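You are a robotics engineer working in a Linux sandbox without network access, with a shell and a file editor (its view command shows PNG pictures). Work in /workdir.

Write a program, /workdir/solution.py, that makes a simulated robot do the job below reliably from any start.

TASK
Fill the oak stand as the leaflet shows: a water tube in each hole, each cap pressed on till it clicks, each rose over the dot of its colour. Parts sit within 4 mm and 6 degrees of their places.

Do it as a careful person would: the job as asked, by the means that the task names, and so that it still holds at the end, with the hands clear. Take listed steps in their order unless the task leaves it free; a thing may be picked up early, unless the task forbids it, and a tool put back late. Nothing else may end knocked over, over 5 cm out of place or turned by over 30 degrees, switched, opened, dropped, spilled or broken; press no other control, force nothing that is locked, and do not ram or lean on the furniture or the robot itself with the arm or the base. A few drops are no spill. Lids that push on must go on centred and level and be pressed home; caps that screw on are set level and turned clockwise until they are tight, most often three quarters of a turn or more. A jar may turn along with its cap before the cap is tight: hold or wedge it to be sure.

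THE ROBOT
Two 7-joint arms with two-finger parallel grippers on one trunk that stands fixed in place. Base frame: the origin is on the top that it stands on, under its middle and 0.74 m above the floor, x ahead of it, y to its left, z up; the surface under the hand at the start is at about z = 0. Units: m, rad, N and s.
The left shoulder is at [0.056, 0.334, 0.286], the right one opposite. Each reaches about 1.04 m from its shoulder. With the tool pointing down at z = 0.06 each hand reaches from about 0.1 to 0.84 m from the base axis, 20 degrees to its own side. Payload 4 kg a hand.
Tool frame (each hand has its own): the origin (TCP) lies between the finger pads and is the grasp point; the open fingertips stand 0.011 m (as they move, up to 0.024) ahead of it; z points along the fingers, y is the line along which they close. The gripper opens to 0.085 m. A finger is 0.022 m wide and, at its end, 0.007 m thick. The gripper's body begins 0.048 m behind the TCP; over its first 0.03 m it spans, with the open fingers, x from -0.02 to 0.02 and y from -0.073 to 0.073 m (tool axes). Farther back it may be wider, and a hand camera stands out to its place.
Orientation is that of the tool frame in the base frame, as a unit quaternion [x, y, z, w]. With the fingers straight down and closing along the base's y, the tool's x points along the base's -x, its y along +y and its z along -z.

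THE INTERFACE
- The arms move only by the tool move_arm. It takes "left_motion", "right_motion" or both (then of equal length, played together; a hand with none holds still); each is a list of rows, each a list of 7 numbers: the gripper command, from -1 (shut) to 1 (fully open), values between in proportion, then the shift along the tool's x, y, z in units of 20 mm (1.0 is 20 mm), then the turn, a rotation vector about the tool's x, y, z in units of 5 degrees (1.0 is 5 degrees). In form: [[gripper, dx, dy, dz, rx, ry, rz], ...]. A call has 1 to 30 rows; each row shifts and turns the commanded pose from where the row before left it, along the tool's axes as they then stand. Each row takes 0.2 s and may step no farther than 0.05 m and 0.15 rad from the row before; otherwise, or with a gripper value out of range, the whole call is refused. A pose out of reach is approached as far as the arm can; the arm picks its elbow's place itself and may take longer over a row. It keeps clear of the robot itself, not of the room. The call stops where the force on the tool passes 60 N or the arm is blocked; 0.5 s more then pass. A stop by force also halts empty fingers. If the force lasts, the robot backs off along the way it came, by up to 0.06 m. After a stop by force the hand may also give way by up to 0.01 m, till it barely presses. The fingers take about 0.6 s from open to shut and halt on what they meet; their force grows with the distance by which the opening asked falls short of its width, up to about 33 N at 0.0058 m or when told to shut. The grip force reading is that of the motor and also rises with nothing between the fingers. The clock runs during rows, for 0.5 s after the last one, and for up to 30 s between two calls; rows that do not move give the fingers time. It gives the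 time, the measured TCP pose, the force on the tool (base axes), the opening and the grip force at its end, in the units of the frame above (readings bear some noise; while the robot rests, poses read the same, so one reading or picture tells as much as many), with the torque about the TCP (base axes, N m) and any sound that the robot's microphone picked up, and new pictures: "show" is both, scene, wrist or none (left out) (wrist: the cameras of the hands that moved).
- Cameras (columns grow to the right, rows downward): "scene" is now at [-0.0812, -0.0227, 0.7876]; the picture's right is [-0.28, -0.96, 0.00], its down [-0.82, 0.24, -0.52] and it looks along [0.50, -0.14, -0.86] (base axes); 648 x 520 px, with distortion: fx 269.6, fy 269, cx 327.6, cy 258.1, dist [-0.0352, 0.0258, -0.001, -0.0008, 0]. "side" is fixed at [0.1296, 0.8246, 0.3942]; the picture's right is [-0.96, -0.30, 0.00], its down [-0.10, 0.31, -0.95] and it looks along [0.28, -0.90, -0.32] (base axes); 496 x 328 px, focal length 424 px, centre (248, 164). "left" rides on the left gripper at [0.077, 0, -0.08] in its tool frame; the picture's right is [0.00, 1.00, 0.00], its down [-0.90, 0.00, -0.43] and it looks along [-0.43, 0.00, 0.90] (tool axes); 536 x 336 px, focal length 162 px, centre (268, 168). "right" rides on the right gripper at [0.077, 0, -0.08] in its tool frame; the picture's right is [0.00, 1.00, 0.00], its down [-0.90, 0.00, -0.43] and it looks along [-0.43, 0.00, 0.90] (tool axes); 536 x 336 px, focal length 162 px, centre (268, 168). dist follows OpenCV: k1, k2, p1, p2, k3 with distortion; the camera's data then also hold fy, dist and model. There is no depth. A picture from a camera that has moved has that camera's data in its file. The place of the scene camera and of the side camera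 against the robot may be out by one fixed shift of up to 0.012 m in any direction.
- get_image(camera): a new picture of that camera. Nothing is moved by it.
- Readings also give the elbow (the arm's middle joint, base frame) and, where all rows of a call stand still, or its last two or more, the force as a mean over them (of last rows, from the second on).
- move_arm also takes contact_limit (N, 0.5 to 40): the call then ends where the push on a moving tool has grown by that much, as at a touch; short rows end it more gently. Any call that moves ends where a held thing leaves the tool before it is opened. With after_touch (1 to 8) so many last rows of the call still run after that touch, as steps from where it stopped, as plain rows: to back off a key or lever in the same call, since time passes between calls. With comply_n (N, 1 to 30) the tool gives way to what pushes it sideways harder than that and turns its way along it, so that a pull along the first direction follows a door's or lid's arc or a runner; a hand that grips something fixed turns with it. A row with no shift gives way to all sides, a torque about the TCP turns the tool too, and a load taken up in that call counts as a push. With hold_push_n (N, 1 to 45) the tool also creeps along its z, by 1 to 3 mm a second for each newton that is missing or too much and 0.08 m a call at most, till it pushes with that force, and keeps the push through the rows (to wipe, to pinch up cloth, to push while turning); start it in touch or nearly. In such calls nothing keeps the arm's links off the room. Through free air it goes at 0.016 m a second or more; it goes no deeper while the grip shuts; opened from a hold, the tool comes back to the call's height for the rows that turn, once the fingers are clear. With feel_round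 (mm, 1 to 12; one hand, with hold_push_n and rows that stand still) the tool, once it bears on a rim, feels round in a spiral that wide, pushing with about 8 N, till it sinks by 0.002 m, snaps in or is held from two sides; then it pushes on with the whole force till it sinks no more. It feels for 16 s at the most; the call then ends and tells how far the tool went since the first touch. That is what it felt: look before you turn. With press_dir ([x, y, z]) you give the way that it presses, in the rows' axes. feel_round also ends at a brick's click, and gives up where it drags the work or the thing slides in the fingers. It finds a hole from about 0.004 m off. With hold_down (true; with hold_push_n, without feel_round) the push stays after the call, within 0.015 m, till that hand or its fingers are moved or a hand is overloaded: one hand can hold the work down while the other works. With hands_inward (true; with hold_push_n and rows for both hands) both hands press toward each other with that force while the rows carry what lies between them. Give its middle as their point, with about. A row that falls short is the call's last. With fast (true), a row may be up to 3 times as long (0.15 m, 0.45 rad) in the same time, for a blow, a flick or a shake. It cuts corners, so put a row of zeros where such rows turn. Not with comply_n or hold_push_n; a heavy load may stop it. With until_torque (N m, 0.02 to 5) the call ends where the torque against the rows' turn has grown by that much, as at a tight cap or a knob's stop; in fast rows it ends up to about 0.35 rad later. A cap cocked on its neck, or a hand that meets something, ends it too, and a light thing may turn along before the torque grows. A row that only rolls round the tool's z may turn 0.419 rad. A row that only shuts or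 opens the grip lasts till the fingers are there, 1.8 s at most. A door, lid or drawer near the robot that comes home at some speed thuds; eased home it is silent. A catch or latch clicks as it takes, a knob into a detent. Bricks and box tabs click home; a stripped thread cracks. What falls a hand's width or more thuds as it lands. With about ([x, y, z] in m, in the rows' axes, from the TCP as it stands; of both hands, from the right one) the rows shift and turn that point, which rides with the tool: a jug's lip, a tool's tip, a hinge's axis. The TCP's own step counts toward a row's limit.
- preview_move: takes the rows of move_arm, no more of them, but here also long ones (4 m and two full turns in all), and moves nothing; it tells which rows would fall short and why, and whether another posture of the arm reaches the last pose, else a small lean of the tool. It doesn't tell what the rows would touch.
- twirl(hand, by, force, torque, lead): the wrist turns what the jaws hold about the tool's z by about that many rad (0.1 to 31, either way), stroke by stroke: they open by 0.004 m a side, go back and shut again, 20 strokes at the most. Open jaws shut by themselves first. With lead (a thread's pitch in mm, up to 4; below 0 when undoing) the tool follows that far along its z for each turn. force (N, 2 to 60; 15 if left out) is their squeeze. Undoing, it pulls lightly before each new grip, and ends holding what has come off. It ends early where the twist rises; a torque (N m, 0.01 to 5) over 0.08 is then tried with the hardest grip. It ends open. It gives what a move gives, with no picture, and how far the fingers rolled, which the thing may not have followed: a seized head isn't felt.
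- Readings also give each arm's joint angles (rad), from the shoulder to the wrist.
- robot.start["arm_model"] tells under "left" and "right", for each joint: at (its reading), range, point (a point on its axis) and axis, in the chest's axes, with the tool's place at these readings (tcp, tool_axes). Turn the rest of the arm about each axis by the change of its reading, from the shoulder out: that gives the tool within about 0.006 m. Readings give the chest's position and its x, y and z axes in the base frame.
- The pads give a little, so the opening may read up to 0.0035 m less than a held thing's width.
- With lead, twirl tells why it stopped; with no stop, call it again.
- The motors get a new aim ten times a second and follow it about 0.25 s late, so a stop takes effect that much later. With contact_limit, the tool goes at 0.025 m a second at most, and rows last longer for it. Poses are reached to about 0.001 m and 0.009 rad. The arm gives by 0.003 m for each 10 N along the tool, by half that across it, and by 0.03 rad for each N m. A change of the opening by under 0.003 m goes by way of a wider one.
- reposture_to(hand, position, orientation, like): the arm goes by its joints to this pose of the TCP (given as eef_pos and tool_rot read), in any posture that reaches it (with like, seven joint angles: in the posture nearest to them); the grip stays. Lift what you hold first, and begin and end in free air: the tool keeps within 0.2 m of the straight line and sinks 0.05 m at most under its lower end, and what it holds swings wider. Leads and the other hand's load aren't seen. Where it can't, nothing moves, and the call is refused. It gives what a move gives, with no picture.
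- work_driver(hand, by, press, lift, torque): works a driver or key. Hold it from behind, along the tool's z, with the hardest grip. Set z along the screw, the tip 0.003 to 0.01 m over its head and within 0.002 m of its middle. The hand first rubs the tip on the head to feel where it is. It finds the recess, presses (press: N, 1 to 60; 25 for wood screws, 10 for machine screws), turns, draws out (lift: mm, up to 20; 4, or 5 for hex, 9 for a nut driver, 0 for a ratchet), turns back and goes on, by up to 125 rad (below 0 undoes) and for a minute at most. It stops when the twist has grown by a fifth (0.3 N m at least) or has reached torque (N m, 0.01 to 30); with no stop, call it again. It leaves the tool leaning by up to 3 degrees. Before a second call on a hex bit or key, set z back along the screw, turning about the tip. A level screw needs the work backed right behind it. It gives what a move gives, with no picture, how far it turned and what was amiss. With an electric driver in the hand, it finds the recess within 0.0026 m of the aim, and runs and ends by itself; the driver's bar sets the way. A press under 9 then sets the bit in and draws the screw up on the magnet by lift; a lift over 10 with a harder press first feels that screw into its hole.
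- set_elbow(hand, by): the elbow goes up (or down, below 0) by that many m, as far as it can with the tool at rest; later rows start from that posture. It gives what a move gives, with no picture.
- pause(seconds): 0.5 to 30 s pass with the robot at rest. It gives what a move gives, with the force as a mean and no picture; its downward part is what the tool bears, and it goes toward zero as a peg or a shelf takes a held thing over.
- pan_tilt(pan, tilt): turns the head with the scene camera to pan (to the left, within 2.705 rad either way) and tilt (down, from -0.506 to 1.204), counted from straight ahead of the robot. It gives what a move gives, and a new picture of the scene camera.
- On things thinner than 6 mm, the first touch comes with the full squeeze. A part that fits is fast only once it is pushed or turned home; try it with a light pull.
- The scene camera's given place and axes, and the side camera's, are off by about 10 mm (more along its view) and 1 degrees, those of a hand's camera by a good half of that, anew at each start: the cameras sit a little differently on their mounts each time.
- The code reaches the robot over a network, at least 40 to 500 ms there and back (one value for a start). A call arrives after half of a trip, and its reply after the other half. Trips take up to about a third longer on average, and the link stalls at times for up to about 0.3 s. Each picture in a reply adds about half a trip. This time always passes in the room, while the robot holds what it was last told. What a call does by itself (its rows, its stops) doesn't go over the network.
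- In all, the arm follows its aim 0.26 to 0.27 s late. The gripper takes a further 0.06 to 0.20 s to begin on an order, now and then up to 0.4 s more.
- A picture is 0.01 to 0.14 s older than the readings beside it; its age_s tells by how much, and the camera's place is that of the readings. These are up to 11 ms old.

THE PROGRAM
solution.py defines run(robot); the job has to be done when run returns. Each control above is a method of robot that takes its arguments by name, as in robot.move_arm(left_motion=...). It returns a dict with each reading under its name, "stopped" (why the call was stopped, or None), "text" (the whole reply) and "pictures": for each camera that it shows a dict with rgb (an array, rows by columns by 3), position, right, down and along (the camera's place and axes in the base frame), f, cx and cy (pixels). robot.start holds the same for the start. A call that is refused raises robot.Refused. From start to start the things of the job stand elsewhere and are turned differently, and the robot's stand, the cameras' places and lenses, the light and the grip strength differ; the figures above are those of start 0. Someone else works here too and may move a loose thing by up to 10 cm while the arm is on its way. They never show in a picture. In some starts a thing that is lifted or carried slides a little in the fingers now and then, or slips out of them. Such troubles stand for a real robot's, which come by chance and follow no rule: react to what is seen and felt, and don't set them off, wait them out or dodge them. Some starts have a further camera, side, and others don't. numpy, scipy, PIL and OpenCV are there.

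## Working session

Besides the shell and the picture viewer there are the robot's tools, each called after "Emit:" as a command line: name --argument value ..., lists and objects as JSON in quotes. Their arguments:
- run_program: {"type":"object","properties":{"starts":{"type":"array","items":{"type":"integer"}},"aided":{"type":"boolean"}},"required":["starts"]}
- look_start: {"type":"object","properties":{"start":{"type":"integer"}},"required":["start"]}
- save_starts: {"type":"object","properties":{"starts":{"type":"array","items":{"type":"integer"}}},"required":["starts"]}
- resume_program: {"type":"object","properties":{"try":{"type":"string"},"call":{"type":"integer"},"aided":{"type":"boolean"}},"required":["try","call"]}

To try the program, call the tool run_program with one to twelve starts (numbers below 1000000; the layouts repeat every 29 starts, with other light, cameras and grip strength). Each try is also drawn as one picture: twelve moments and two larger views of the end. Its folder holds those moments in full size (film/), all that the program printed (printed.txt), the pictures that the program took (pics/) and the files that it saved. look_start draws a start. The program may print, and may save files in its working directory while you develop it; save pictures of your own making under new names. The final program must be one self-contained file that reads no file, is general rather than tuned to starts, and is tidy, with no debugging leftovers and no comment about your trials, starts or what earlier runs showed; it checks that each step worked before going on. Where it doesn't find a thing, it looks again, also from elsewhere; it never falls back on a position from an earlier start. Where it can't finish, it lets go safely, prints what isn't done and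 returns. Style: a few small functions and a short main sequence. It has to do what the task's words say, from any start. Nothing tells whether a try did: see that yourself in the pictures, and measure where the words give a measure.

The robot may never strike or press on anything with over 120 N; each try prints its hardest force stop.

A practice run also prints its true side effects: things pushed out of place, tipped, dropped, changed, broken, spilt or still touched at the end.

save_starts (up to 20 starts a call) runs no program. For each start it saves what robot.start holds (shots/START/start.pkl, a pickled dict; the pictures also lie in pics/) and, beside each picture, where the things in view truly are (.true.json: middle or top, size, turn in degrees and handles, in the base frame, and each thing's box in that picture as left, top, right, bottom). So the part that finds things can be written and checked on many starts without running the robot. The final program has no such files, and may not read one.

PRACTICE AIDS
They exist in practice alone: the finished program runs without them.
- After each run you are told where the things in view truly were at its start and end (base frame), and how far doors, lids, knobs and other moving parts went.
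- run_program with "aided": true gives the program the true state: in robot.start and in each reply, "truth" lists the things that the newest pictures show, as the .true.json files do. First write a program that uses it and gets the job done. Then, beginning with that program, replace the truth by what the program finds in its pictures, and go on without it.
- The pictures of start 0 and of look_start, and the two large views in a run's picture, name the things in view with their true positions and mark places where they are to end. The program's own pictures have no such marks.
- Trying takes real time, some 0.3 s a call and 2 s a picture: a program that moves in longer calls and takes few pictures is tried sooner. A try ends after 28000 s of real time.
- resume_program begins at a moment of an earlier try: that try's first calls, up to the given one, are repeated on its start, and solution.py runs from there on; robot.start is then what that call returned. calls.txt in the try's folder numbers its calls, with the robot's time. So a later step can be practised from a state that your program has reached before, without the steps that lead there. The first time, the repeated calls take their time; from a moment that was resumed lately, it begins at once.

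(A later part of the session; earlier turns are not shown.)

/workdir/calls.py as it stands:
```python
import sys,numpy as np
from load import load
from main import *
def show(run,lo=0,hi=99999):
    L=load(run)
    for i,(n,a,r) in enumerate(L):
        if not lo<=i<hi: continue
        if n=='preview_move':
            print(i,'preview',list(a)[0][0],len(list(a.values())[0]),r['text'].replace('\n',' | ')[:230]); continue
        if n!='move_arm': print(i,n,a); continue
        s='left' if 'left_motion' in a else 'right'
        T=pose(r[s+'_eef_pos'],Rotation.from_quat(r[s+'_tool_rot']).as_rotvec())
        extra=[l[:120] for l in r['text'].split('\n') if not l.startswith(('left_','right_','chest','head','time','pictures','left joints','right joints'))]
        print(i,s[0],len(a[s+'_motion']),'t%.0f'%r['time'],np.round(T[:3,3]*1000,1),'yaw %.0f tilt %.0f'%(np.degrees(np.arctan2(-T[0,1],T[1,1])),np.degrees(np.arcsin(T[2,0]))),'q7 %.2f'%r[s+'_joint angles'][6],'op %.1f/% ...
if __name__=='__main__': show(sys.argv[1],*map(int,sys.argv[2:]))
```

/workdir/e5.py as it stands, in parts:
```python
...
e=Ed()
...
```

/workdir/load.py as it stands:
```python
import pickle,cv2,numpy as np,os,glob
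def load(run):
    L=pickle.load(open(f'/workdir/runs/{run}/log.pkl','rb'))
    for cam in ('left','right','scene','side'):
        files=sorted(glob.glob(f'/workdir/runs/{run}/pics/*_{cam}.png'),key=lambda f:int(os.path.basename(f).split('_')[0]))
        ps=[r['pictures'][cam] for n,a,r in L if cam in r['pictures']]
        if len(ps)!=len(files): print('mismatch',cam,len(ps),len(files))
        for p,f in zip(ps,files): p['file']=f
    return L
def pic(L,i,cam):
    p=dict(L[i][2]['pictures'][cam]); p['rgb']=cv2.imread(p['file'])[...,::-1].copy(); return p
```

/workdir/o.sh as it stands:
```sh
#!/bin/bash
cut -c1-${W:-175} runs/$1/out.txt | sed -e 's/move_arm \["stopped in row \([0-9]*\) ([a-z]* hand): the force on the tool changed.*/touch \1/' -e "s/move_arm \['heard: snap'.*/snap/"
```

```bash
cd /workdir; W=250 ./o.sh 040_start4 | grep -v -E "watch|seated|STATE|measure tube|RECOUNT" | cut -c1-170 | head -150
```

```text
0 SETBACK there is no room at the cap
5     . touch 8
7 RAKE [280.  207.5   1.5] lean 0.0@0 err [-21.   -7.5   1. ] true tilt 180
27 STOCK 6 r[364, -171, 26]1/0.12 r[374, -251, 26]3/0.01 r[382, -321, 26]4/0.00 r[402, -469, 26]2/0.09 r[389, -396, 26]0/0.25 c[298, 215, 8] c[278, -68, 8]
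29 PICK cap 3 right (0, 7) [297.5 215.    1.5] lean 0.0@0 t=1445
30   measure cap [301.1 215.2   1.5] lean 0.0@0 moved [3.6 0.2 0. ] turned 0.0 [1.] err [0.1 0.2 1. ] true tilt 180
33   measure cap [301.1 215.2   2.4] lean 0.0@0 moved [-0.   0.   0.9] turned 0.0 [1.   0.95] err [0.1 0.2 1.9] true tilt 180
33   hollow 3.42
37 PICK cap 3 left (180, -30) [301.1 215.2   2.4] lean 0.0@0 t=1458
38   measure cap [301.1 215.1   2.4] lean 0.0@0 moved [ 0.  -0.2  0. ] turned 0.0 [1.] err [0.1 0.1 1.9] true tilt 180
41   measure cap [301.1 215.1   1.4] lean 0.0@0 moved [-0.   0.1 -1. ] turned 0.0 [1. 1.] err [0.1 0.1 0.9] true tilt 180
45   picked 23.2 31.1
48     . touch 9
50   set_down [336.4 -16.4  17.5] lean 89.9@60
52 PICK cap 3 left (0, -60) [342.9  -5.1  12. ] lean 90.0@-120 t=1484
53   measure cap [342.4  -3.6  12. ] lean 90.0@-120 moved [-0.  -1.2 -1.1] turned 0.2 [1.] err [ 0.1 -0.2 -3. ] true tilt 90
53   look_again [342.4  -3.6  12. ] lean 90.0@-120 err [ 0.1 -0.2 -3. ] true tilt 90
56   measure cap [342.   -4.5  12. ] lean 90.0@-121 moved [0. 0. 1.] turned 0.2 [0.68 1.  ] err [-0.4 -1.  -3. ] true tilt 90
56   look_again [342.   -4.5  12. ] lean 90.0@-121 err [-0.4 -1.  -3. ] true tilt 90
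58     . touch 6
61   picked 22.4 32.2
62     . touch 14
64   set_down [342.4  -2.3  11.6] lean 90.0@-121
64 SETBACK the cap had to be turned
85 STOCK 6 r[382, -321, 26]4/0.02 r[392, -396, 26]0/0.25 r[367, -254, 26]3/0.03 r[399, -469, 26]2/0.10 r[359, -171, 26]1/0.11 c[340, -8, 8] c[275, -73, 8]
87 PICK cap 3 right (0, 15) [275.  -72.5   1.5] lean 0.0@0 t=1558
88   measure cap [275.1 -69.7   1.5] lean 0.0@0 moved [0.1 2.8 0. ] turned 0.0 [0.45] err [ 0.1 -0.7 -3. ] true tilt 90
88   look_again [268.7 -65.8  13.5] lean 90.0@-32 err [-0.8 -0.3  2.5] true tilt 90
90 PICK cap 3 right (170, 60) [268.7 -65.8  13.5] lean 90.0@-32 t=1566
91   measure cap [269.2 -65.9  13.5] lean 90.0@-32 moved [-0.   0.2  0.4] turned 0.1 [1.] err [-0.3 -0.4  2.5] true tilt 90
91   look_again [269.2 -65.9  13.5] lean 90.0@-32 err [-0.3 -0.4  2.5] true tilt 90
94   measure cap [269.1 -65.9  11.1] lean 89.9@-32 moved [ 2.4 -0.1 -0.1] turned 0.6 [1. 1.] err [-0.4 -0.4  0.1] true tilt 90
94   look_again [269.1 -65.9  11.1] lean 89.9@-32 err [-0.4 -0.4  0.1] true tilt 90
98   picked 22.9 32.0
101     . touch 8
103   set_down [401.5  51.   14.3] lean 10.1@-149
103 SETBACK the cap had to be turned
136 STOCK 6 r[364, -171, 26]1/0.09 r[392, -396, 26]0/0.21 r[379, -321, 26]4/0.11 r[372, -254, 26]3/0.01 r[397, -469, 26]2/0.09 c[398, 45, 8] c[335, -13, 8]
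140 PICK cap 3 left (30, 0) [335.  -12.5   1.5] lean 0.0@0 t=1673
141   measure cap [332.7 -11.6   1.5] lean 0.0@0 moved [-2.3  0.9  0. ] turned 0.0 [0.47] err [-0.3  0.4 -7. ] true tilt 90
141   look_again [329.2 -17.2  13.4] lean 90.0@57 err [-0.3  0.3 -1.6] true tilt 90
143 PICK cap 3 left (190, 45) [329.2 -17.2  13.4] lean 90.0@57 t=1681
144   measure cap [329.5 -17.5  13.4] lean 90.0@60 moved [-0.  -0.2 -0.1] turned 2.3 [1.] err [-0.2  0.1 -1.6] true tilt 90
144   look_again [329.5 -17.5  13.4] lean 90.0@60 err [-0.2  0.1 -1.6] true tilt 90
147   measure cap [329.4 -17.4  15. ] lean 87.6@58 moved [-1.8 -0.  -0. ] turned 2.8 [1.   0.88] err [-0.2  0.1  0.2] true tilt 90
147   look_again [329.4 -17.4  15. ] lean 87.6@58 err [-0.2  0.1  0.2] true tilt 90
151   picked 23.0 31.8
154     . touch 7
156   set_down [339.3  -8.9  14.2] lean 10.5@-15
156 SETBACK the cap had to be turned
186 STOCK 6 r[364, -171, 26]1/0.09 r[372, -251, 26]3/0.02 r[382, -321, 26]4/0.03 r[389, -396, 26]0/0.27 r[399, -469, 26]2/0.07 c[405, 45, 8] c[348, -15, 8]
188 PICK cap 3 right (330, 7) [405.   45.    1.5] lean 0.0@0 t=1769
189   measure cap [408.5  47.8   1.5] lean 0.0@0 moved [3.5 2.8 0. ] turned 0.0 [1.] err [ 0.5 -0.2 -1. ] true tilt 165
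192   measure cap [408.7  47.7   2.8] lean 0.0@0 moved [ 0.1 -0.2  1.3] turned 0.0 [1. 1.] err [ 0.7 -0.3  0.3] true tilt 165
192   hollow 2.30
194 PICK cap 3 right (300, -30) [408.7  47.7   2.8] lean 0.0@0 t=1775
195   measure cap [408.9  47.9   2.8] lean 0.0@0 moved [0.2 0.2 0. ] turned 0.0 [1.] err [ 0.9 -0.1  0.3] true tilt 165
198   measure cap [409.   47.9   4.4] lean 0.0@0 moved [ 0.1 -0.   1.5] turned 0.0 [1.   0.56] err [ 1.  -0.1  1.9] true tilt 165
202   picked 23.0 31.7
205     . touch 9
207   set_down [404.   44.   17.6] lean 89.9@120
209 PICK cap 3 right (10, -45) [397.5  55.3  12. ] lean 90.0@-60 t=1802
210   measure cap [421.2  45.5  12. ] lean 90.0@-61 moved [-0.  15.6 20.3] turned 1.1 [0.45] err [-1.6  1.9  5. ] true tilt 180
210 SETBACK the cap is not where it was seen
242 STOCK 6 r[392, -396, 26]0/0.24 r[382, -321, 26]4/0.01 r[372, -254, 26]3/0.02 r[364, -171, 26]1/0.12 r[399, -469, 26]2/0.09 c[340, -10, 8] c[423, 35, 8]
246 PICK cap 3 left (60, -7) [422.5  35.    1.5] lean 0.0@0 t=1884
247   measure cap [426.   37.8   1.5] lean 0.0@0 moved [3.5 2.8 0. ] turned 0.0 [1.] err [-0.  -0.2  1. ] true tilt 180
250   measure cap [425.8  37.9   1.3] lean 0.0@0 moved [-0.1  0.1 -0.2] turned 0.0 [1. 1.] err [-0.2 -0.1  0.8] true tilt 180
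250   hollow 2.20
252 PICK cap 3 left (90, -30) [425.8  37.9   1.3] lean 0.0@0 t=1889
253   measure cap [425.3  37.5   1.3] lean 0.0@0 moved [-0.6 -0.5  0. ] turned 0.0 [1.] err [-0.7 -0.5  0.8] true tilt 180
256   measure cap [425.6  37.5   1.3] lean 0.0@0 moved [0.3 0.  0. ] turned 0.0 [1. 1.] err [-0.4 -0.5  0.8] true tilt 180
260   picked 23.2 32.6
263     . touch 9
265   set_down [400.2  42.7  17.5] lean 89.9@90
270 PICK cap 3 right (190, 60) [400.2  55.7  12. ] lean 90.0@-90 t=1919
271   measure cap [410.4  57.2  12. ] lean 90.0@-85 moved [ 0.  10.7 -1.5] turned 5.0 [1.] err [-0.1 -0.3  0. ] true tilt 90
271   look_again [410.4  57.2  12. ] lean 90.0@-85 err [-0.1 -0.3  0. ] true tilt 90
274   measure cap [410.1  57.1  11. ] lean 87.1@-85 moved [ 0.7 -0.2  0. ] turned 2.9 [1. 1.] err [-0.3 -0.4 -0.7] true tilt 90
274   look_again [410.1  57.1  11. ] lean 87.1@-85 err [-0.3 -0.4 -0.7] true tilt 90
276     . touch 6
279   picked 23.2 32.1
282     . touch 7
284   set_down [368.6  81.2  14.8] lean 9.8@-43
284 SETBACK the cap had to be turned
317 STOCK 6 r[364, -171, 26]1/0.10 r[389, -396, 26]0/0.25 r[382, -321, 26]4/0.03 r[375, -254, 26]3/0.00 r[399, -469, 26]2/0.10 c[353, -10, 8] c[373, 72, 8]
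321 PICK cap 3 left (255, 0) [352.5 -10.    1.5] lean 0.0@0 t=2026
322   measure cap [350.1 -15.1   1.5] lean 0.0@0 moved [-2.4 -5.1  0. ] turned 0.0 [1.] err [ 0.1 -0.1 -3. ] true tilt 180
325   measure cap [350.  -14.9   6.4] lean 0.0@0 moved [-0.1  0.3  4.9] turned 0.0 [1. 1.] err [0.  0.1 1.9] true tilt 180
325   hollow 3.87
327 PICK cap 3 left (225, -45) [350.  -14.9   6.4] lean 0.0@0 t=2032
328   measure cap [350.  -15.3   6.4] lean 0.0@0 moved [ 0.  -0.4  0. ] turned 0.0 [1.] err [ 0.  -0.3  1.9] true tilt 180
331   measure cap [349.8 -15.3   5. ] lean 0.0@0 moved [-0.2  0.  -1.3] turned 0.0 [1. 1.] err [-0.2 -0.3  0.5] true tilt 180
335   picked 22.6 31.7
338     . touch 9
340   set_down [341.5  -4.5  16.8] lean 89.8@-105
342 PICK cap 3 left (350, -60) [338.2 -17.1  12. ] lean 90.0@75 t=2057
343   measure cap [337.8 -16.7  12. ] lean 90.0@76 moved [-0.   0.5  0.3] turned 0.6 [1.] err [-0.6  0.6 -3. ] true tilt 90
343   look_again [337.8 -16.7  12. ] lean 90.0@76 err [-0.6  0.6 -3. ] true tilt 90
346   measure cap [338.6 -16.6  12. ] lean 90.0@77 moved [ 0.  -0.6  0.3] turned 0.8 [0.98 0.92] err [ 0.1  0.7 -3. ] true tilt 90
346   look_again [338.6 -16.6  12. ] lean 90.0@77 err [ 0.1  0.7 -3. ] true tilt 90
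348     . touch 7
351   picked 22.4 32.2
352     . touch 14
354   set_down [340.1 -18.3  11.6] lean 89.9@77
354 SETBACK the cap had to be turned
385 STOCK 6 r[364, -171, 26]1/0.10 r[374, -251, 26]3/0.00 r[382, -321, 26]4/0.03 r[399, -469, 26]2/0.08 r[392, -396, 26]0/0.27 c[370, 72, 8] c[343, -13, 8]
388 PICK cap 3 right (120, 7) [342.5 -12.5   1.5] lean 0.0@0 t=2148
389   measure cap [342.7 -13.9   1.5] lean 0.0@0 moved [ 0.2 -1.4  0. ] turned 0.0 [0.46] err [-0.3  0.1 -7. ] true tilt 90
389   look_again [341.3 -20.   13.4] lean 90.0@77 err [-0.3  0.4 -1.6] true tilt 90
391 PICK cap 3 right (170, 60) [341.3 -20.   13.4] lean 90.0@77 t=2154
392   measure cap [341.4 -20.2  13.4] lean 90.0@77 moved [ 0.  -0.2 -0.2] turned 0.0 [1.] err [-0.1  0.1 -1.6] true tilt 90
392   look_again [341.4 -20.2  13.4] lean 90.0@77 err [-0.1  0.1 -1.6] true tilt 90
395   measure cap [341.4 -20.1  15.1] lean 87.8@77 moved [-1.9 -0.   0.1] turned 2.2 [1. 1.] err [-0.1  0.2  0.3] true tilt 90
395   look_again [341.4 -20.1  15.1] lean 87.8@77 err [-0.1  0.2  0.3] true tilt 90
399   picked 22.3 32.0
402     . touch 8
404   set_down [371.   -9.3  13.9] lean 10.0@-120
404 SETBACK the cap had to be turned
436 STOCK 6 r[382, -321, 26]4/0.01 r[389, -399, 26]0/0.21 r[367, -254, 26]3/0.05 r[399, -469, 26]2/0.08 r[361, -171, 26]1/0.10 c[365, -18, 8] c[368, 65, 8]
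438 PICK cap 3 right (150, 15) [367.5  65.    1.5] lean 0.0@0 t=2250
439   measure cap [369.6  67.9   1.5] lean 0.0@0 moved [2.1 2.9 0. ] turned 0.0 [1.] err [-0.4 -0.1 -3. ] true tilt 0
442   measure cap [369.7  67.8   4.7] lean 0.0@0 moved [ 0.1 -0.   3.2] turned 0.0 [1.   0.91] err [-0.3 -0.2  0.2] true tilt 0
442   hollow 0.97
446   picked 22.6 31.4
448   carried [ 220.1 -151.3  165.5] cam 179 22.6 31.6 [-0.1  0.4 -1.   2.2  0.1  0.9  2.2]
452   measure cap [ 214.2 -151.5  137.6] lean 1.7@92 moved [-0.6 -0.1  0.1] turned 1.6 [0.8  0.79] err [ 0.2 -0.3  1.1] true tilt 1
455     . touch 5
455   push True foot [-0.2 -0.2 -5.5] F [0.3, -0.2, -0.2]
465     . touch 9
471     . touch 7
477     . touch 9
483     . touch 9
495     . touch 9
500 PICK cap 4 left (0, 7) [365.  -17.5   1.5] lean 0.0@0 t=2373
501   measure cap [368.3 -15.9   1.5] lean 0.0@0 moved [3.3 1.6 0. ] turned 0.0 [1.] err [ 0.3  0.1 -3. ] true tilt 0
504   measure cap [368.1 -16.1   4.6] lean 0.0@0 moved [-0.1 -0.2  3.1] turned 0.0 [1.   0.96] err [ 0.1 -0.1  0.1] true tilt 0
504   hollow 1.05
508   picked 22.0 31.6
510   carried [ 217.6 -224.1  166.1] cam 180 22.0 31.8 [ 1.   0.9 -0.6  1.2  0.3  1.3  1.7]
514   measure cap [ 216.7 -223.9  138.4] lean 1.6@50 moved [0.  0.  0.2] turned 1.4 [0.91 0.82] err [ 0.8  0.3 -0.1] true tilt 1
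517     . snap
517   push True foot [-0.2 -0.5 -7.1] F [-1.7, 0.7, -0.2]
527     . touch 8
534     . touch 7
540     . touch 9
546     . move_arm ['right hand out of reach, approached as far as the arm can: row 9 (row 9: joint 4 at its end (1 is at the shoulder); short by 0.005 m and 0.0 rad)', "
558     . move_arm ['right hand out of reach, approached as far as the arm can: row 9 (row 9: joint 4 at its end (1 is at the shoulder); short by 0.005 m and 0.0 rad)']
561 PICK rose 0 right (355, -90) [ 295.6 -411.9   32.1] lean 93.5@8 t=2484
562   measure rose [ 294.6 -408.8   32.1] lean 93.5@6 moved [-0.   1.9 -0.6] turned 1.6 [0.97] err [-0.2 -0.2 -0.7] true tilt 93
```

```bash
cd /workdir && python3 calls.py 040_start4 452 500 | cut -c1-220; python3 calls.py 040_start4 56 66 | cut -c1-200; W=250 ./o.sh 040_start4 | grep -v -E "watch|seated|STATE|measure tube|RECOUNT" | cut -c1-190 | sed -n '/DROPPED/,$p'
```

```text
452 l 1 t2271 [285.7 -17.6 137.7] yaw 120 tilt -0 q7 0.36 op 85.3/0.1 F [0.0, -0.2, -0.6] ['1244_left'] 
453 r 4 t2273 [ 219.9 -153.9  123. ] yaw -0 tilt 14 q7 2.19 op 22.6/31.5 F [1.0, 0.2, 0.2]  
454 r 1 t2273 [ 220.1 -152.9  122.6] yaw -0 tilt 14 q7 2.18 op 22.6/32.2 F [0.1, -0.2, -0.1]  
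455 r 5 t2275 [ 219.8 -153.2  111.5] yaw -0 tilt 14 q7 2.16 op 22.6/31.5 F [0.3, -0.2, -0.2]  ['stopped in row 5 (right hand): the force on the tool changed by as much as was asked; the commanded pose now lies on the']
456 r 1 t2276 [ 221.  -152.1  111.6] yaw -0 tilt 15 q7 2.16 op 22.6/32.4 F [0.8, -0.1, 0.3]  
457 r 2 t2277 [ 221.  -152.1  111.5] yaw -0 tilt 15 q7 2.16 op 49.1/0.0 F [-0.4, -0.1, 0.7]  
458 r 3 t2278 [ 220.  -151.6  161.1] yaw -0 tilt 15 q7 2.25 op 49.1/0.1 F [0.2, -0.8, -1.2]  
459 r 1 t2279 [ 219.7 -151.1  161.3] yaw -0 tilt 15 q7 2.25 op 49.1/0.1 F [-0.2, 0.2, -0.2] ['251_right'] 
460 l 1 t2280 [285.7 -17.7 137.6] yaw 120 tilt -0 q7 0.36 op 85.3/0.1 F [0.1, 0.4, 0.4] ['1252_left'] 
461 preview r 25 every row is in reach
462 r 25 t2286 [ 351.6 -471.3  349.7] yaw -180 tilt 0 q7 0.45 op 85.1/0.1 F [0.1, 0.4, -0.7]  
463 preview l 14 every row is in reach
464 l 14 t2290 [ 214.  -151.2  135.5] yaw 36 tilt -0 q7 0.83 op 0.0/25.6 F [-0.1, 0.1, 0.4]  
465 l 9 t2292 [ 214.5 -151.7  119.6] yaw 36 tilt -0 q7 0.81 op 0.0/25.5 F [0.6, 0.5, 1.5]  ['stopped in row 9 (left hand): the force on the tool changed by as much as was asked; the commanded pose now lies on the ']
466 l 3 t2294 [ 215.7 -151.   169.8] yaw 36 tilt -0 q7 0.86 op 0.0/25.7 F [0.5, 0.2, 0.1]  
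467 preview l 20 every row is in reach
468 l 20 t2299 [347.2 469.4 349.9] yaw 180 tilt -0 q7 0.46 op 85.2/0.0 F [0.0, 1.1, 0.4]  
469 preview r 29 every row is in reach
470 r 29 t2306 [ 214.7 -151.   132.7] yaw 36 tilt 0 q7 2.56 op 0.1/25.8 F [-0.7, -0.3, 0.6]  
471 r 9 t2308 [ 214.4 -152.8  119.7] yaw 36 tilt 0 q7 2.49 op 0.1/22.0 F [0.1, -0.9, 1.0]  ['stopped in row 7 (right hand): the force on the tool changed by as much as was asked; the commanded pose now lies on the']
472 r 3 t2309 [ 214.8 -152.3  169.3] yaw 36 tilt -0 q7 2.77 op 0.1/26.4 F [0.5, 0.1, -0.5]  
473 preview r 29 every row is in reach
474 r 29 t2316 [ 350.6 -469.2  350.2] yaw 180 tilt 0 q7 0.44 op 84.8/0.1 F [-0.3, -0.2, -0.1]  
475 preview l 17 every row is in reach
476 l 17 t2321 [ 212.2 -153.5  135.1] yaw 90 tilt -0 q7 -0.07 op 0.0/25.4 F [-0.4, 0.8, -0.2]  
477 l 9 t2324 [ 215.2 -152.4  119.8] yaw 90 tilt -0 q7 -0.07 op 0.0/21.7 F [0.6, -0.6, 0.9]  ['stopped in row 9 (left hand): the force on the tool changed by as much as was asked; the commanded pose now lies on the ']
478 l 3 t2325 [ 214.5 -151.1  171.8] yaw 90 tilt 0 q7 -0.03 op 0.0/25.5 F [-0.4, -0.1, 0.7]  
479 preview l 17 every row is in reach
480 l 17 t2330 [349.8 471.6 350.2] yaw -180 tilt -0 q7 0.46 op 84.9/0.0 F [0.2, -0.1, 0.6]  
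481 preview r 14 every row is in reach
482 r 14 t2334 [ 214.5 -151.7  134.9] yaw 90 tilt 0 q7 -1.42 op 0.0/25.9 F [-0.1, 0.8, 0.4]  
483 r 9 t2336 [ 215.  -151.6  119.7] yaw 90 tilt 0 q7 -1.36 op 0.0/21.5 F [0.3, -0.5, 0.3]  ['stopped in row 9 (right hand): the force on the tool changed by as much as was asked; the commanded pose now lies on the']
484 r 3 t2338 [ 214.9 -152.1  170.5] yaw 90 tilt 0 q7 -1.50 op 0.0/25.6 F [0.3, -0.5, -0.5]  
485 preview r 14 every row is in reach
486 r 14 t2342 [ 351.4 -472.4  349.8] yaw 180 tilt -0 q7 0.43 op 85.3/0.2 F [0.1, 0.7, 0.0]  
487 preview l 17 every row is in reach
488 l 17 t2346 [ 215.6 -146.7  133.2] yaw 150 tilt 0 q7 -1.04 op 0.2/24.1 F [0.3, 0.6, -0.4]  
489 l 9 t2349 [ 215.6 -153.   119.9] yaw 150 tilt 0 q7 -1.07 op 0.2/22.1 F [-1.4, 3.6, 19.2]  
490 l 3 t2350 [ 216.2 -151.9  158.8] yaw 150 tilt 0 q7 -1.03 op 0.2/24.1 F [0.2, 0.6, -0.2]  
491 preview l 17 every row is in reach
492 l 17 t2354 [352.4 470.6 347.6] yaw -180 tilt -0 q7 0.46 op 85.4/0.1 F [-1.1, 0.7, -0.8]  
493 preview r 12 every row is in reach
494 r 12 t2359 [ 211.6 -150.6  133.3] yaw 150 tilt -0 q7 -1.77 op 0.1/24.3 F [0.5, -0.1, 0.3]  
495 r 9 t2362 [ 214.2 -149.5  119.7] yaw 150 tilt 0 q7 -1.84 op 0.1/21.9 F [0.7, 0.3, 1.6]  ['stopped in row 9 (right hand): the force on the tool changed by as much as was asked; the commanded pose now lies on the']
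496 r 3 t2363 [ 213.4 -150.6  169.2] yaw 150 tilt 0 q7 -1.55 op 0.1/24.2 F [0.0, -0.2, 0.6]  
497 preview r 11 every row is in reach
498 r 11 t2368 [ 352.4 -470.2  347.6] yaw -180 tilt -0 q7 0.45 op 85.2/0.0 F [0.6, 0.2, 0.4]  
499 preview l 29 every row is in reach
56 l 1 t1488 [336.2 -16.3  64.7] yaw -120 tilt 30 q7 -2.48 op 39.6/0.1 F [-0.4, -0.2, 1.6] ['/840_left'] 
57 l 1 t1489 [335.4 -16.1  58.1] yaw -121 tilt 30 q7 -2.48 op 39.6/0.0 F [-0.5, 0.2, -0.1]  
58 l 6 t1491 [333.7 -17.   28.7] yaw -121 tilt 30 q7 -2.50 op 39.6/0.1 F [0.2, 0.2, 0.4]  ['stopped in row 6 (left hand): the force on the tool changed by as much as was asked; the commanded pose now 
59 l 1 t1492 [333.7 -17.   31. ] yaw -121 tilt 30 q7 -2.50 op 39.6/0.1 F [0.4, 0.5, 0.3]  
60 l 2 t1493 [333.7 -17.   31. ] yaw -121 tilt 30 q7 -2.50 op 22.4/32.1 F [-0.4, -0.3, -0.6]  
61 l 6 t1495 [334.5 -16.7  91.3] yaw -121 tilt 30 q7 -2.44 op 22.4/32.2 F [1.1, -0.2, 0.3]  
62 l 19 t1498 [334.8 -15.2  30.6] yaw -121 tilt 30 q7 -2.49 op 22.4/32.1 F [-0.3, 0.4, 0.4]  ['stopped in row 14 (left hand): the force on the tool changed by as much as was asked; the commanded pose 
63 l 2 t1500 [334.8 -15.2  30.6] yaw -121 tilt 30 q7 -2.49 op 40.4/0.0 F [1.0, 0.5, -1.1]  
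64 l 4 t1501 [334.  -14.9  90.8] yaw -121 tilt 30 q7 -2.44 op 40.4/0.0 F [0.0, -1.0, 0.2]  
65 preview l 24 every row is in reach
604 DROPPED [ 355.4 -106.4  194.9]
604 SETBACK dropped on purpose
627 STOCK 6 r[374, -251, 26]3/0.02 r[382, -321, 26]4/0.00 r[399, -469, 26]2/0.09 r[313, -156, 15]1/0.04
630 PICK rose 1 right (10, -90) [ 348.6 -243.6    4.8] lean 84.0@112 t=2604
631   measure rose [ 344.4 -232.4    6. ] lean 84.0@113 moved [-0.   0.5 12.1] turned 0.9 [1.] err [-1.4 -0.3 -0. ] true tilt 89
634   measure rose [ 343.8 -232.8   14.8] lean 89.6@112 moved [-3.8  0.2  0.6] turned 5.6 [1. 1.] err [-1.3  0.1 -0.5] true tilt 89
636     . touch 2
637 SETBACK there is no room at the rose
659 STOCK 6 r[382, -321, 26]4/0.02 r[308, -141, 15]1/0.08 r[370, -254, 26]3/0.05 r[399, -469, 26]2/0.09
662 PICK rose 1 right (10, -105) [ 343.6 -228.6    4.8] lean 84.0@112 t=2667
663   measure rose [ 345.2 -231.8    4.4] lean 84.0@113 moved [ 0.   0.7 -3.6] turned 1.1 [1.] err [-0.9  0.1 -1.7] true tilt 89
666   measure rose [ 344.3 -232.9   14.7] lean 89.3@112 moved [-5.7  0.6  0.2] turned 5.4 [0.98 1.  ] err [-0.8 -0.  -0.1] true tilt 89
668     . touch 2
669 SETBACK there is no room at the rose
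692 STOCK 6 r[382, -321, 26]4/0.04 r[308, -139, 15]1/0.06 r[372, -254, 26]3/0.01 r[399, -469, 26]2/0.09
695 PICK rose 1 right (10, -105) [ 343.6 -226.1    4.8] lean 84.0@112 t=2734
696   measure rose [ 344.6 -230.9    4.3] lean 84.0@113 moved [-0.   1.8 -4.8] turned 1.0 [0.99] err [-1.4  1.1 -1.8] true tilt 89
699   measure rose [ 344.2 -232.8   14.6] lean 89.7@112 moved [-5.4  0.5 -0.8] turned 5.8 [1. 1.] err [-0.9  0.1 -1. ] true tilt 89
701     . touch 2
702 SETBACK there is no room at the rose
725 STOCK 6 r[375, -254, 26]3/0.01 r[382, -321, 26]4/0.01 r[399, -469, 26]2/0.10 r[313, -154, 15]1/0.05
728 PICK rose 1 right (10, -90) [ 348.6 -241.1    4.8] lean 84.0@112 t=2799
729   measure rose [ 344.7 -232.5    5.8] lean 84.0@113 moved [-0.   1.2  9.5] turned 0.9 [1.] err [-1.  -0.5 -0.3] true tilt 89
732   measure rose [ 344.  -232.8   13.9] lean 89.1@112 moved [-3.6  0.2  0.7] turned 5.2 [1. 1.] err [-1.   0.1 -0.6] true tilt 89
734     . touch 2
735 SETBACK there is no room at the rose
758 STOCK 6 r[382, -321, 26]4/0.03 r[399, -469, 26]2/0.09 r[308, -144, 15]1/0.09 r[367, -254, 26]3/0.04
761 PICK rose 1 right (10, -105) [ 343.6 -231.1    4.8] lean 84.0@112 t=2866
762   measure rose [ 345.2 -232.2    4.6] lean 84.0@113 moved [ 0.  -0.1 -1.7] turned 1.1 [1.] err [-0.9 -0.3 -1.5] true tilt 89
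765   measure rose [ 344.1 -233.    15.2] lean 89.6@112 moved [-5.8  0.6  0.6] turned 5.6 [1. 1.] err [-1.  -0.1 -0. ] true tilt 89
767     . touch 2
768 SETBACK there is no room at the rose
791 STOCK 6 r[303, -140, 15]1/0.07 r[382, -321, 26]4/0.03 r[367, -254, 26]3/0.05 r[399, -469, 26]2/0.11
791 SETBACK there is no room at the rose
813 STOCK 6 r[374, -251, 26]3/0.00 r[382, -321, 26]4/0.01 r[397, -469, 26]2/0.11 r[313, -156, 15]1/0.02
817 PICK rose 1 left (10, -75) [ 348.6 -243.6    4.8] lean 84.0@112 t=2986
818   measure rose [ 344.3 -232.4    6. ] lean 84.0@112 moved [-0.   0.1 12.1] turned 0.3 [1.] err [-0.6  0.  -0. ] true tilt 89
821   measure rose [ 343.7 -231.9   12.6] lean 86.8@112 moved [-4.   0.2  1.2] turned 2.8 [1. 1.] err [-1.   0.9  1.9] true tilt 89
823     . touch 3
824 SETBACK there is no room at the rose
846 STOCK 6 r[382, -321, 26]4/0.01 r[308, -141, 15]1/0.10 r[402, -469, 26]2/0.10 r[370, -254, 26]3/0.05
849 PICK rose 1 right (10, -105) [ 343.6 -228.6    4.8] lean 84.0@112 t=3052
850   measure rose [ 345.3 -232.9    4.3] lean 84.0@113 moved [-0.   1.  -4.6] turned 1.1 [1.] err [-0.8 -1.  -1.8] true tilt 89
853   measure rose [ 344.2 -233.2   13.2] lean 89.6@112 moved [-3.9  0.4  0.8] turned 5.7 [1. 1.] err [-0.9 -0.3 -2.2] true tilt 89
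855     . touch 2
856 SETBACK there is no room at the rose
```

```bash
cd /workdir && python3 - <<'E'
from load import *
L=load('040_start4')
for i in range(453,560):
    n,a,r=L[i]
    ex=[l for l in r['text'].split('\n') if not l.startswith(('left_','right_','chest','head','time','pictures','left joints','right joints'))]
    if n=='move_arm' and ex:
        s='left' if 'left_motion' in a else 'right'; print(i,r[s+'_eef_pos'],r[s+'_force'],a.get('contact_limit'),[e[:300] for e in ex])
for i in (459,460,522,523):
    print(i,[(t['centre'],t['tilt']) for t in L[i][2].get('truth') or [] if 'cap' in t['name']])
E
grep -a -h -B1 "push True" runs/03[678]*/out.txt | grep -a -A1 -E "snap|stopped" | grep -a "push True" | awk '{gsub(/\[|\]/," "); if ($7<-3 && $7>-12) print $7}' | sort -n | tr '\n' ' '; W=250 ./o.sh 040_start4 | sed -n '/^452 /,/^461 /p'
```

```text
455 [0.2198, -0.1532, 0.1115] [0.3, -0.2, -0.2] 3 ["stopped in row 5 (right hand): the force on the tool changed by as much as was asked; the commanded pose now lies on the row's line, as far along as the tool got"]
465 [0.2145, -0.1517, 0.1196] [0.6, 0.5, 1.5] 6 ["stopped in row 9 (left hand): the force on the tool changed by as much as was asked; the commanded pose now lies on the row's line, as far along as the tool got"]
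471 [0.2144, -0.1528, 0.1197] [0.1, -0.9, 1.0] 6 ["stopped in row 7 (right hand): the force on the tool changed by as much as was asked; the commanded pose now lies on the row's line, as far along as the tool got"]
477 [0.2152, -0.1524, 0.1198] [0.6, -0.6, 0.9] 15 ["stopped in row 9 (left hand): the force on the tool changed by as much as was asked; the commanded pose now lies on the row's line, as far along as the tool got"]
483 [0.215, -0.1516, 0.1197] [0.3, -0.5, 0.3] 15 ["stopped in row 9 (right hand): the force on the tool changed by as much as was asked; the commanded pose now lies on the row's line, as far along as the tool got"]
495 [0.2142, -0.1495, 0.1197] [0.7, 0.3, 1.6] 25 ["stopped in row 9 (right hand): the force on the tool changed by as much as was asked; the commanded pose now lies on the row's line, as far along as the tool got"]
517 [0.215, -0.225, 0.1117] [-1.7, 0.7, -0.2] 3 ['heard: snap', "stopped in row 5 (left hand): the force on the tool changed by as much as was asked; the commanded pose now lies on the row's line, as far along as the tool got"]
527 [0.2152, -0.224, 0.1198] [-1.3, -1.0, 1.8] 6 ["stopped in row 8 (left hand): the force on the tool changed by as much as was asked; the commanded pose now lies on the row's line, as far along as the tool got"]
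534 [0.2159, -0.2233, 0.12] [-0.5, -1.1, 1.6] 6 ["stopped in row 7 (right hand): the force on the tool changed by as much as was asked; the commanded pose now lies on the row's line, as far along as the tool got"]
540 [0.2151, -0.2238, 0.1201] [0.0, -0.3, 1.0] 15 ["stopped in row 9 (left hand): the force on the tool changed by as much as was asked; the commanded pose now lies on the row's line, as far along as the tool got"]
546 [0.2158, -0.2232, 0.1198] [0.0, 0.5, 3.8] 15 ['right hand out of reach, approached as far as the arm can: row 9 (row 9: joint 4 at its end (1 is at the shoulder); short by 0.005 m and 0.0 rad)', "stopped in row 9 (right hand): the force on the tool changed by as much as was asked; the commanded pose now lies on the row's line, as far along as the tool got"]
558 [0.2168, -0.2217, 0.1192] [-2.9, 0.7, 22.0] 25 ['right hand out of reach, approached as far as the arm can: row 9 (row 9: joint 4 at its end (1 is at the shoulder); short by 0.005 m and 0.0 rad)']
459 [([0.215, -0.152, 0.09], 0), ([0.215, -0.007, 0.09], 0), ([0.215, -0.079, 0.09], 0), ([0.215, 0.065, 0.09], 0), ([0.368, -0.016, 0.011], 0)]
460 [([0.215, -0.152, 0.09], 0), ([0.215, -0.007, 0.09], 0), ([0.215, -0.079, 0.09], 0), ([0.215, 0.065, 0.09], 0), ([0.368, -0.016, 0.011], 0)]
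522 [([0.215, -0.152, 0.09], 0), ([0.215, -0.007, 0.09], 0), ([0.215, -0.079, 0.09], 0), ([0.215, 0.065, 0.09], 0), ([0.216, -0.224, 0.09], 0)]
523 [([0.215, -0.152, 0.09], 0), ([0.215, -0.007, 0.09], 0), ([0.215, -0.079, 0.09], 0), ([0.215, 0.065, 0.09], 0), ([0.216, -0.224, 0.09], 0)]
-8.8 -8.8 -8.7 -8.5 -8.5 -8.2 -8.2 -8.2 -8.2 -8.1 -8.1 -8.1 -8.1 -8.1 -8. -7.9 -7.9 -7.8 -7.8 -7.7 -7.7 -7.7 -7.7 -7.6 -7.5 -7.4 -7.4 -7.3 -7.2 -7.2 -7.2 -7. -7. -7. -7. -7. -6.9 -6.9 -6.9 -6.9 -6.9 -6.8 -6.8 -6.8 -6.7 452   measure cap [ 214.2 -151.5  137.6] lean 1.7@92 moved [-0.6 -0.1  0.1] turned 1.6 [0.8  0.79] err [ 0.2 -0.3  1.1] true tilt 1
452   measure tube [ 215.2 -152.     9. ] lean 0.7@-162 moved [ 0.2 -0.5 -3. ] turned 0.7 [0.8  0.87] err [-0.2 -0.2 -3. ] true tilt 180
452   seated tube [-0.6 -0.7 -3. ] [0.8  0.87] err [-0.2 -0.2 -3. ] true tilt 180
455     . touch 5
455   push True foot [-0.2 -0.2 -5.5] F [0.3, -0.2, -0.2]
460   seated cap [ 0.  -0.3 -0.2] [1.] err [-0.1 -0.  -0.7] true tilt 0
460   is_seated True err [-0.2  0.4 -0.5] true tilt 0
465     . touch 9
471     . touch 7
477     . touch 9
483     . touch 9
495     . touch 9
496 STATE [2, 2, 2, 2, 1] t=2363 cpu 181
500 PICK cap 4 left (0, 7) [365.  -17.5   1.5] lean 0.0@0 t=2373
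501   measure cap [368.3 -15.9   1.5] lean 0.0@0 moved [3.3 1.6 0. ] turned 0.0 [1.] err [ 0.3  0.1 -3. ] true tilt 0
504   measure cap [368.1 -16.1   4.6] lean 0.0@0 moved [-0.1 -0.2  3.1] turned 0.0 [1.   0.96] err [ 0.1 -0.1  0.1] true tilt 0
504   hollow 1.05
508   picked 22.0 31.6
510   carried [ 217.6 -224.1  166.1] cam 180 22.0 31.8 [ 1.   0.9 -0.6  1.2  0.3  1.3  1.7]
512   watch True right -29 wanted [-332.  -22.] dist 160.7 tilt 30 [-0.4  0.5 -0.2  2.1 -0.1  1.1  1.3]
514   measure cap [ 216.7 -223.9  138.4] lean 1.6@50 moved [0.  0.  0.2] turned 1.4 [0.91 0.82] err [ 0.8  0.3 -0.1] true tilt 1
514   measure tube [ 218.3 -225.    11.1] lean 2.3@164 moved [ 2.8 -1.2 -0.9] turned 2.3 [1.   0.82] err [ 0.8 -0.6 -1. ] true tilt 0
514   seated tube [ 0.5 -0.5 -1. ] [1.   0.82] err [ 0.8 -0.6 -1. ] true tilt 0
517     . snap
517   push True foot [-0.2 -0.5 -7.1] F [-1.7, 0.7, -0.2]
522   seated cap [ 1.2 -0.6  0. ] [1.] err [-0.1 -0.3 -0.5] true tilt 0
522   is_seated True err [-1.2  0.4 -0.5] true tilt 0
527     . touch 8
534     . touch 7
540     . touch 9
546     . move_arm ['right hand out of reach, approached as far as the arm can: row 9 (row 9: joint 4 at its end (1 is at the shoulder); short by 0.005 m and 0.0 rad)', "stopped in row 9 (right hand): the force on the tool changed by as much as was a
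558     . move_arm ['right hand out of reach, approached as far as the arm can: row 9 (row 9: joint 4 at its end (1 is at the shoulder); short by 0.005 m and 0.0 rad)']
559 STATE [2, 2, 2, 2, 2] t=2479 cpu 182
561 PICK rose 0 right (355, -90) [ 295.6 -411.9   32.1] lean 93.5@8 t=2484
562   measure rose [ 294.6 -408.8   32.1] lean 93.5@6 moved [-0.   1.9 -0.6] turned 1.6 [0.97] err [-0.2 -0.2 -0.7] true tilt 93
565   measure rose [ 295.3 -408.4   32. ] lean 93.5@7 moved [0.  0.6 0.8] turned 0.4 [0.73 0.83] err [ 0.5  0.8 -0.8] true tilt 93
569   closed 38.8 43.1 8.7
570   picked 43.1 8.3
572   carried [223.7  55.6 306.8] cam -131 43.1 8.8 [-2.5 -0.8 -2.7  2.  -1.3  2.  -0.3]
574   watch True left 46 wanted [-133.   47.] dist 158.6 tilt 30 [-0.1  0.3 -0.3  2.3 -0.4  1.   0.9]
576   measure rose [214.9  63.6 138.7] lean 0.4@37 moved [ 0.1 -0.6 -1.1] turned 0.2 [1. 1.] err [-0.6  1.  -0.3] true tilt 0
579   push True foot [  0.7   1.5 -79.1] F [0.7, -0.2, 1.3]
580   seated rose [ 0.5 -0.5 -0. ] [0.9] err [ 0.7  1.8 -2. ] true tilt 1
580   is_seated True err [ 0.1  2.4 -2. ] true tilt 1
584   seated cap [-1.3 -1.4 -0.4] [0.92 0.84] err [-0.4 -0.8 -0.9] true tilt 1
587   seated rose [0. 0. 0.] [0.] err [ 0.1  0.4 -2. ] true tilt 2
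587   seated rose [-0.9  0.3 -0. ] [0.86] err [-0.8  0.7 -2. ] true tilt 2
587   is_seated True err [ 0.1  0.4 -2. ] true tilt 2
587 STATE [3, 2, 2, 2, 2] t=2518 cpu 183
591 PICK rose 1 right (0, -90) [ 268.7 -190.4   32.1] lean 93.5@12 t=2527
592   measure rose [ 269.6 -189.6   32. ] lean 93.5@11 moved [-0.  -0.4  1. ] turned 1.2 [0.93] err [-0.3  0.2  0.2] true tilt 94
595   measure rose [ 269.8 -189.5   32. ] lean 93.5@11 moved [-0.   0.1  0.2] turned 0.1 [0.91 0.93] err [-0.1  0.5  0.2] true tilt 94
597     . touch 6
600   closed 36.6 40.8 11.2
601   picked 40.8 11.3
604     . move_arm ['heard: thud, thud']
604 DROPPED [ 355.4 -106.4  194.9]
604 SETBACK dropped on purpose
607   watch False left 65 wanted [35] dist 627.7 tilt 0 [-0.4  0.   0.1  1.7 -0.   1.4  0.4]
607   watch False right -65 wanted [-35] dist 608.0 tilt 0 [-0.8  0.  -0.4  1.7  0.   1.4  0.4]
607   is_seated False err [ 0.  -0.6  0. ] true tilt 0
607   is_seated False err [ 0.  -0.6 -0.5] true tilt 0
607   is_seated False err [  0.  -71.6  -2. ] true tilt 2
607 RECOUNT [3, 2, 2, 2, 2]
627 STOCK 6 r[374, -251, 26]3/0.02 r[382, -321, 26]4/0.00 r[399, -469, 26]2/0.09 r[313, -156, 15]1/0.04
627 STATE [3, 2, 2, 2, 2] t=2580 cpu 200
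630 PICK rose 1 right (10, -90) [ 348.6 -243.6    4.8] lean 84.0@112 t=2604
631   measure rose [ 344.4 -232.4    6. ] lean 84.0@113 moved [-0.   0.5 12.1] turned 0.9 [1.] err [-1.4 -0.3 -0. ] true tilt 89
634   measure rose [ 343.8 -232.8   14.8] lean 89.6@112 moved [-3.8  0.2  0.6] turned 5.6 [1. 1.] err [-1.3  0.1 -0.5] true tilt 89
636     . touch 2
637 SETBACK there is no room at the rose
659 STOCK 6 r[382, -321, 26]4/0.02 r[308, -141, 15]1/0.08 r[370, -254, 26]3/0.05 r[399, -469, 26]2/0.09
659 STATE [3, 2, 2, 2, 2] t=2643 cpu 217
662 PICK rose 1 right (10, -105) [ 343.6 -228.6    4.8] lean 84.0@112 t=2667
663   measure rose [ 345.2 -231.8    4.4] lean 84.0@113 moved [ 0.   0.7 -3.6] turned 1.1 [1.] err [-0.9  0.1 -1.7] true tilt 89
666   measure rose [ 344.3 -232.9   14.7] lean 89.3@112 moved [-5.7  0.6  0.2] turned 5.4 [0.98 1.  ] err [-0.8 -0.  -0.1] true tilt 89
668     . touch 2
669 SETBACK there is no room at the rose
672   watch False left 66 wanted [35] dist 629.9 tilt 0 [-0.4  0.   0.1  1.7  0.   1.4  0.5]
672   watch False right -65 wanted [-35] dist 608.2 tilt 0 [-0.5  0.  -0.1  1.7  0.   1.4  0.4]
672   is_seated False err [ 0.  -0.6  0. ] true tilt 0
672   is_seated False err [ 0.  -0.6 -0.5] true tilt 0
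672   is_seated False err [  0.  -71.6  -2. ] true tilt 2
672 RECOUNT [3, 2, 2, 2, 2]
692 STOCK 6 r[382, -321, 26]4/0.04 r[308, -139, 15]1/0.06 r[372, -254, 26]3/0.01 r[399, -469, 26]2/0.09
692 STATE [3, 2, 2, 2, 2] t=2709 cpu 235
695 PICK rose 1 right (10, -105) [ 343.6 -226.1    4.8] lean 84.0@112 t=2734
696   measure rose [ 344.6 -230.9    4.3] lean 84.0@113 moved [-0.   1.8 -4.8] turned 1.0 [0.99] err [-1.4  1.1 -1.8] true tilt 89
699   measure rose [ 344.2 -232.8   14.6] lean 89.7@112 moved [-5.4  0.5 -0.8] turned 5.8 [1. 1.] err [-0.9  0.1 -1. ] true tilt 89
701     . touch 2
702 SETBACK there is no room at the rose
705   watch False left 66 wanted [35] dist 625.6 tilt 0 [-0.4  0.   0.1  1.7 -0.   1.4  0.5]
705   watch False right -65 wanted [-35] dist 608.0 tilt 0 [-0.6  0.  -0.2  1.7  0.   1.4  0.4]
705   is_seated False err [ 0.  -0.6  0. ] true tilt 0
705   is_seated False err [ 0.  -0.6 -0.5] true tilt 0
705   is_seated False err [  0.  -71.6  -2. ] true tilt 2
705 RECOUNT [3, 2, 2, 2, 2]
725 STOCK 6 r[375, -254, 26]3/0.01 r[382, -321, 26]4/0.01 r[399, -469, 26]2/0.10 r[313, -154, 15]1/0.05
725 STATE [3, 2, 2, 2, 2] t=2775 cpu 252
728 PICK rose 1 right (10, -90) [ 348.6 -241.1    4.8] lean 84.0@112 t=2799
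729   measure rose [ 344.7 -232.5    5.8] lean 84.0@113 moved [-0.   1.2  9.5] turned 0.9 [1.] err [-1.  -0.5 -0.3] true tilt 89
732   measure rose [ 344.  -232.8   13.9] lean 89.1@112 moved [-3.6  0.2  0.7] turned 5.2 [1. 1.] err [-1.   0.1 -0.6] true tilt 89
734     . touch 2
735 SETBACK there is no room at the rose
738   watch False left 66 wanted [35] dist 628.9 tilt 0 [-0.4  0.   0.1  1.7 -0.   1.4  0.5]
738   watch False right -65 wanted [-35] dist 607.9 tilt 0 [-0.7  0.  -0.3  1.7  0.   1.4  0.4]
738   is_seated False err [ 0.  -0.6  0. ] true tilt 0
738   is_seated False err [ 0.  -0.6 -0.5] true tilt 0
738   is_seated False err [  0.  -71.6  -2. ] true tilt 2
738 RECOUNT [3, 2, 2, 2, 2]
758 STOCK 6 r[382, -321, 26]4/0.03 r[399, -469, 26]2/0.09 r[308, -144, 15]1/0.09 r[367, -254, 26]3/0.04
758 STATE [3, 2, 2, 2, 2] t=2840 cpu 270
761 PICK rose 1 right (10, -105) [ 343.6 -231.1    4.8] lean 84.0@112 t=2866
762   measure rose [ 345.2 -232.2    4.6] lean 84.0@113 moved [ 0.  -0.1 -1.7] turned 1.1 [1.] err [-0.9 -0.3 -1.5] true tilt 89
765   measure rose [ 344.1 -233.    15.2] lean 89.6@112 moved [-5.8  0.6  0.6] turned 5.6 [1. 1.] err [-1.  -0.1 -0. ] true tilt 89
767     . touch 2
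768 SETBACK there is no room at the rose
771   watch False left 66 wanted [35] dist 627.9 tilt 0 [-0.3  0.   0.1  1.7 -0.   1.4  0.5]
771   watch False right -65 wanted [-35] dist 607.7 tilt 0 [-0.4  0.   0.   1.7  0.   1.4  0.5]
771   is_seated False err [ 0.  -0.6  0. ] true tilt 0
771   is_seated False err [ 0.  -0.6 -0.5] true tilt 0
771   is_seated False err [  0.  -71.6  -2. ] true tilt 2
771 RECOUNT [3, 2, 2, 2, 2]
791 STOCK 6 r[303, -140, 15]1/0.07 r[382, -321, 26]4/0.03 r[367, -254, 26]3/0.05 r[399, -469, 26]2/0.11
791 STATE [3, 2, 2, 2, 2] t=2907 cpu 288
791 SETBACK there is no room at the rose
793   watch False left 66 wanted [35] dist 625.9 tilt 0 [-0.4  0.   0.1  1.7 -0.   1.4  0.5]
793   watch False right -65 wanted [-35] dist 606.5 tilt 0 [-0.4  0.   0.1  1.7 -0.   1.4  0.5]
793   is_seated False err [ 0.  -0.6  0. ] true tilt 0
793   is_seated False err [ 0.  -0.6 -0.5] true tilt 0
793   is_seated False err [  0.  -71.6  -2. ] true tilt 2
793 RECOUNT [3, 2, 2, 2, 2]
813 STOCK 6 r[374, -251, 26]3/0.00 r[382, -321, 26]4/0.01 r[397, -469, 26]2/0.11 r[313, -156, 15]1/0.02
813 STATE [3, 2, 2, 2, 2] t=2959 cpu 306
817 PICK rose 1 left (10, -75) [ 348.6 -243.6    4.8] lean 84.0@112 t=2986
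818   measure rose [ 344.3 -232.4    6. ] lean 84.0@112 moved [-0.   0.1 12.1] turned 0.3 [1.] err [-0.6  0.  -0. ] true tilt 89
821   measure rose [ 343.7 -231.9   12.6] lean 86.8@112 moved [-4.   0.2  1.2] turned 2.8 [1. 1.] err [-1.   0.9  1.9] true tilt 89
823     . touch 3
824 SETBACK there is no room at the rose
824   watch False left -46 wanted [35] dist 195.7 tilt 15 [ 0.5  0.6 -0.5  1.9  0.2  0.5  0. ]
826   watch False right -65 wanted [-35] dist 607.4 tilt 0 [-0.4  0.   0.   1.7 -0.   1.4  0.5]
826   is_seated False err [ 0.  -0.6  0. ] true tilt 0
826   is_seated False err [ 0.  -0.6 -0.5] true tilt 0
826   is_seated False err [  0.  -71.6  -2. ] true tilt 2
826 RECOUNT [3, 2, 2, 2, 2]
846 STOCK 6 r[382, -321, 26]4/0.01 r[308, -141, 15]1/0.10 r[402, -469, 26]2/0.10 r[370, -254, 26]3/0.05
846 STATE [3, 2, 2, 2, 2] t=3026 cpu 325
849 PICK rose 1 right (10, -105) [ 343.6 -228.6    4.8] lean 84.0@112 t=3052
850   measure rose [ 345.3 -232.9    4.3] lean 84.0@113 moved [-0.   1.  -4.6] turned 1.1 [1.] err [-0.8 -1.  -1.8] true tilt 89
853   measure rose [ 344.2 -233.2   13.2] lean 89.6@112 moved [-3.9  0.4  0.8] turned 5.7 [1. 1.] err [-0.9 -0.3 -2.2] true tilt 89
855     . touch 2
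856 SETBACK there is no room at the rose
```

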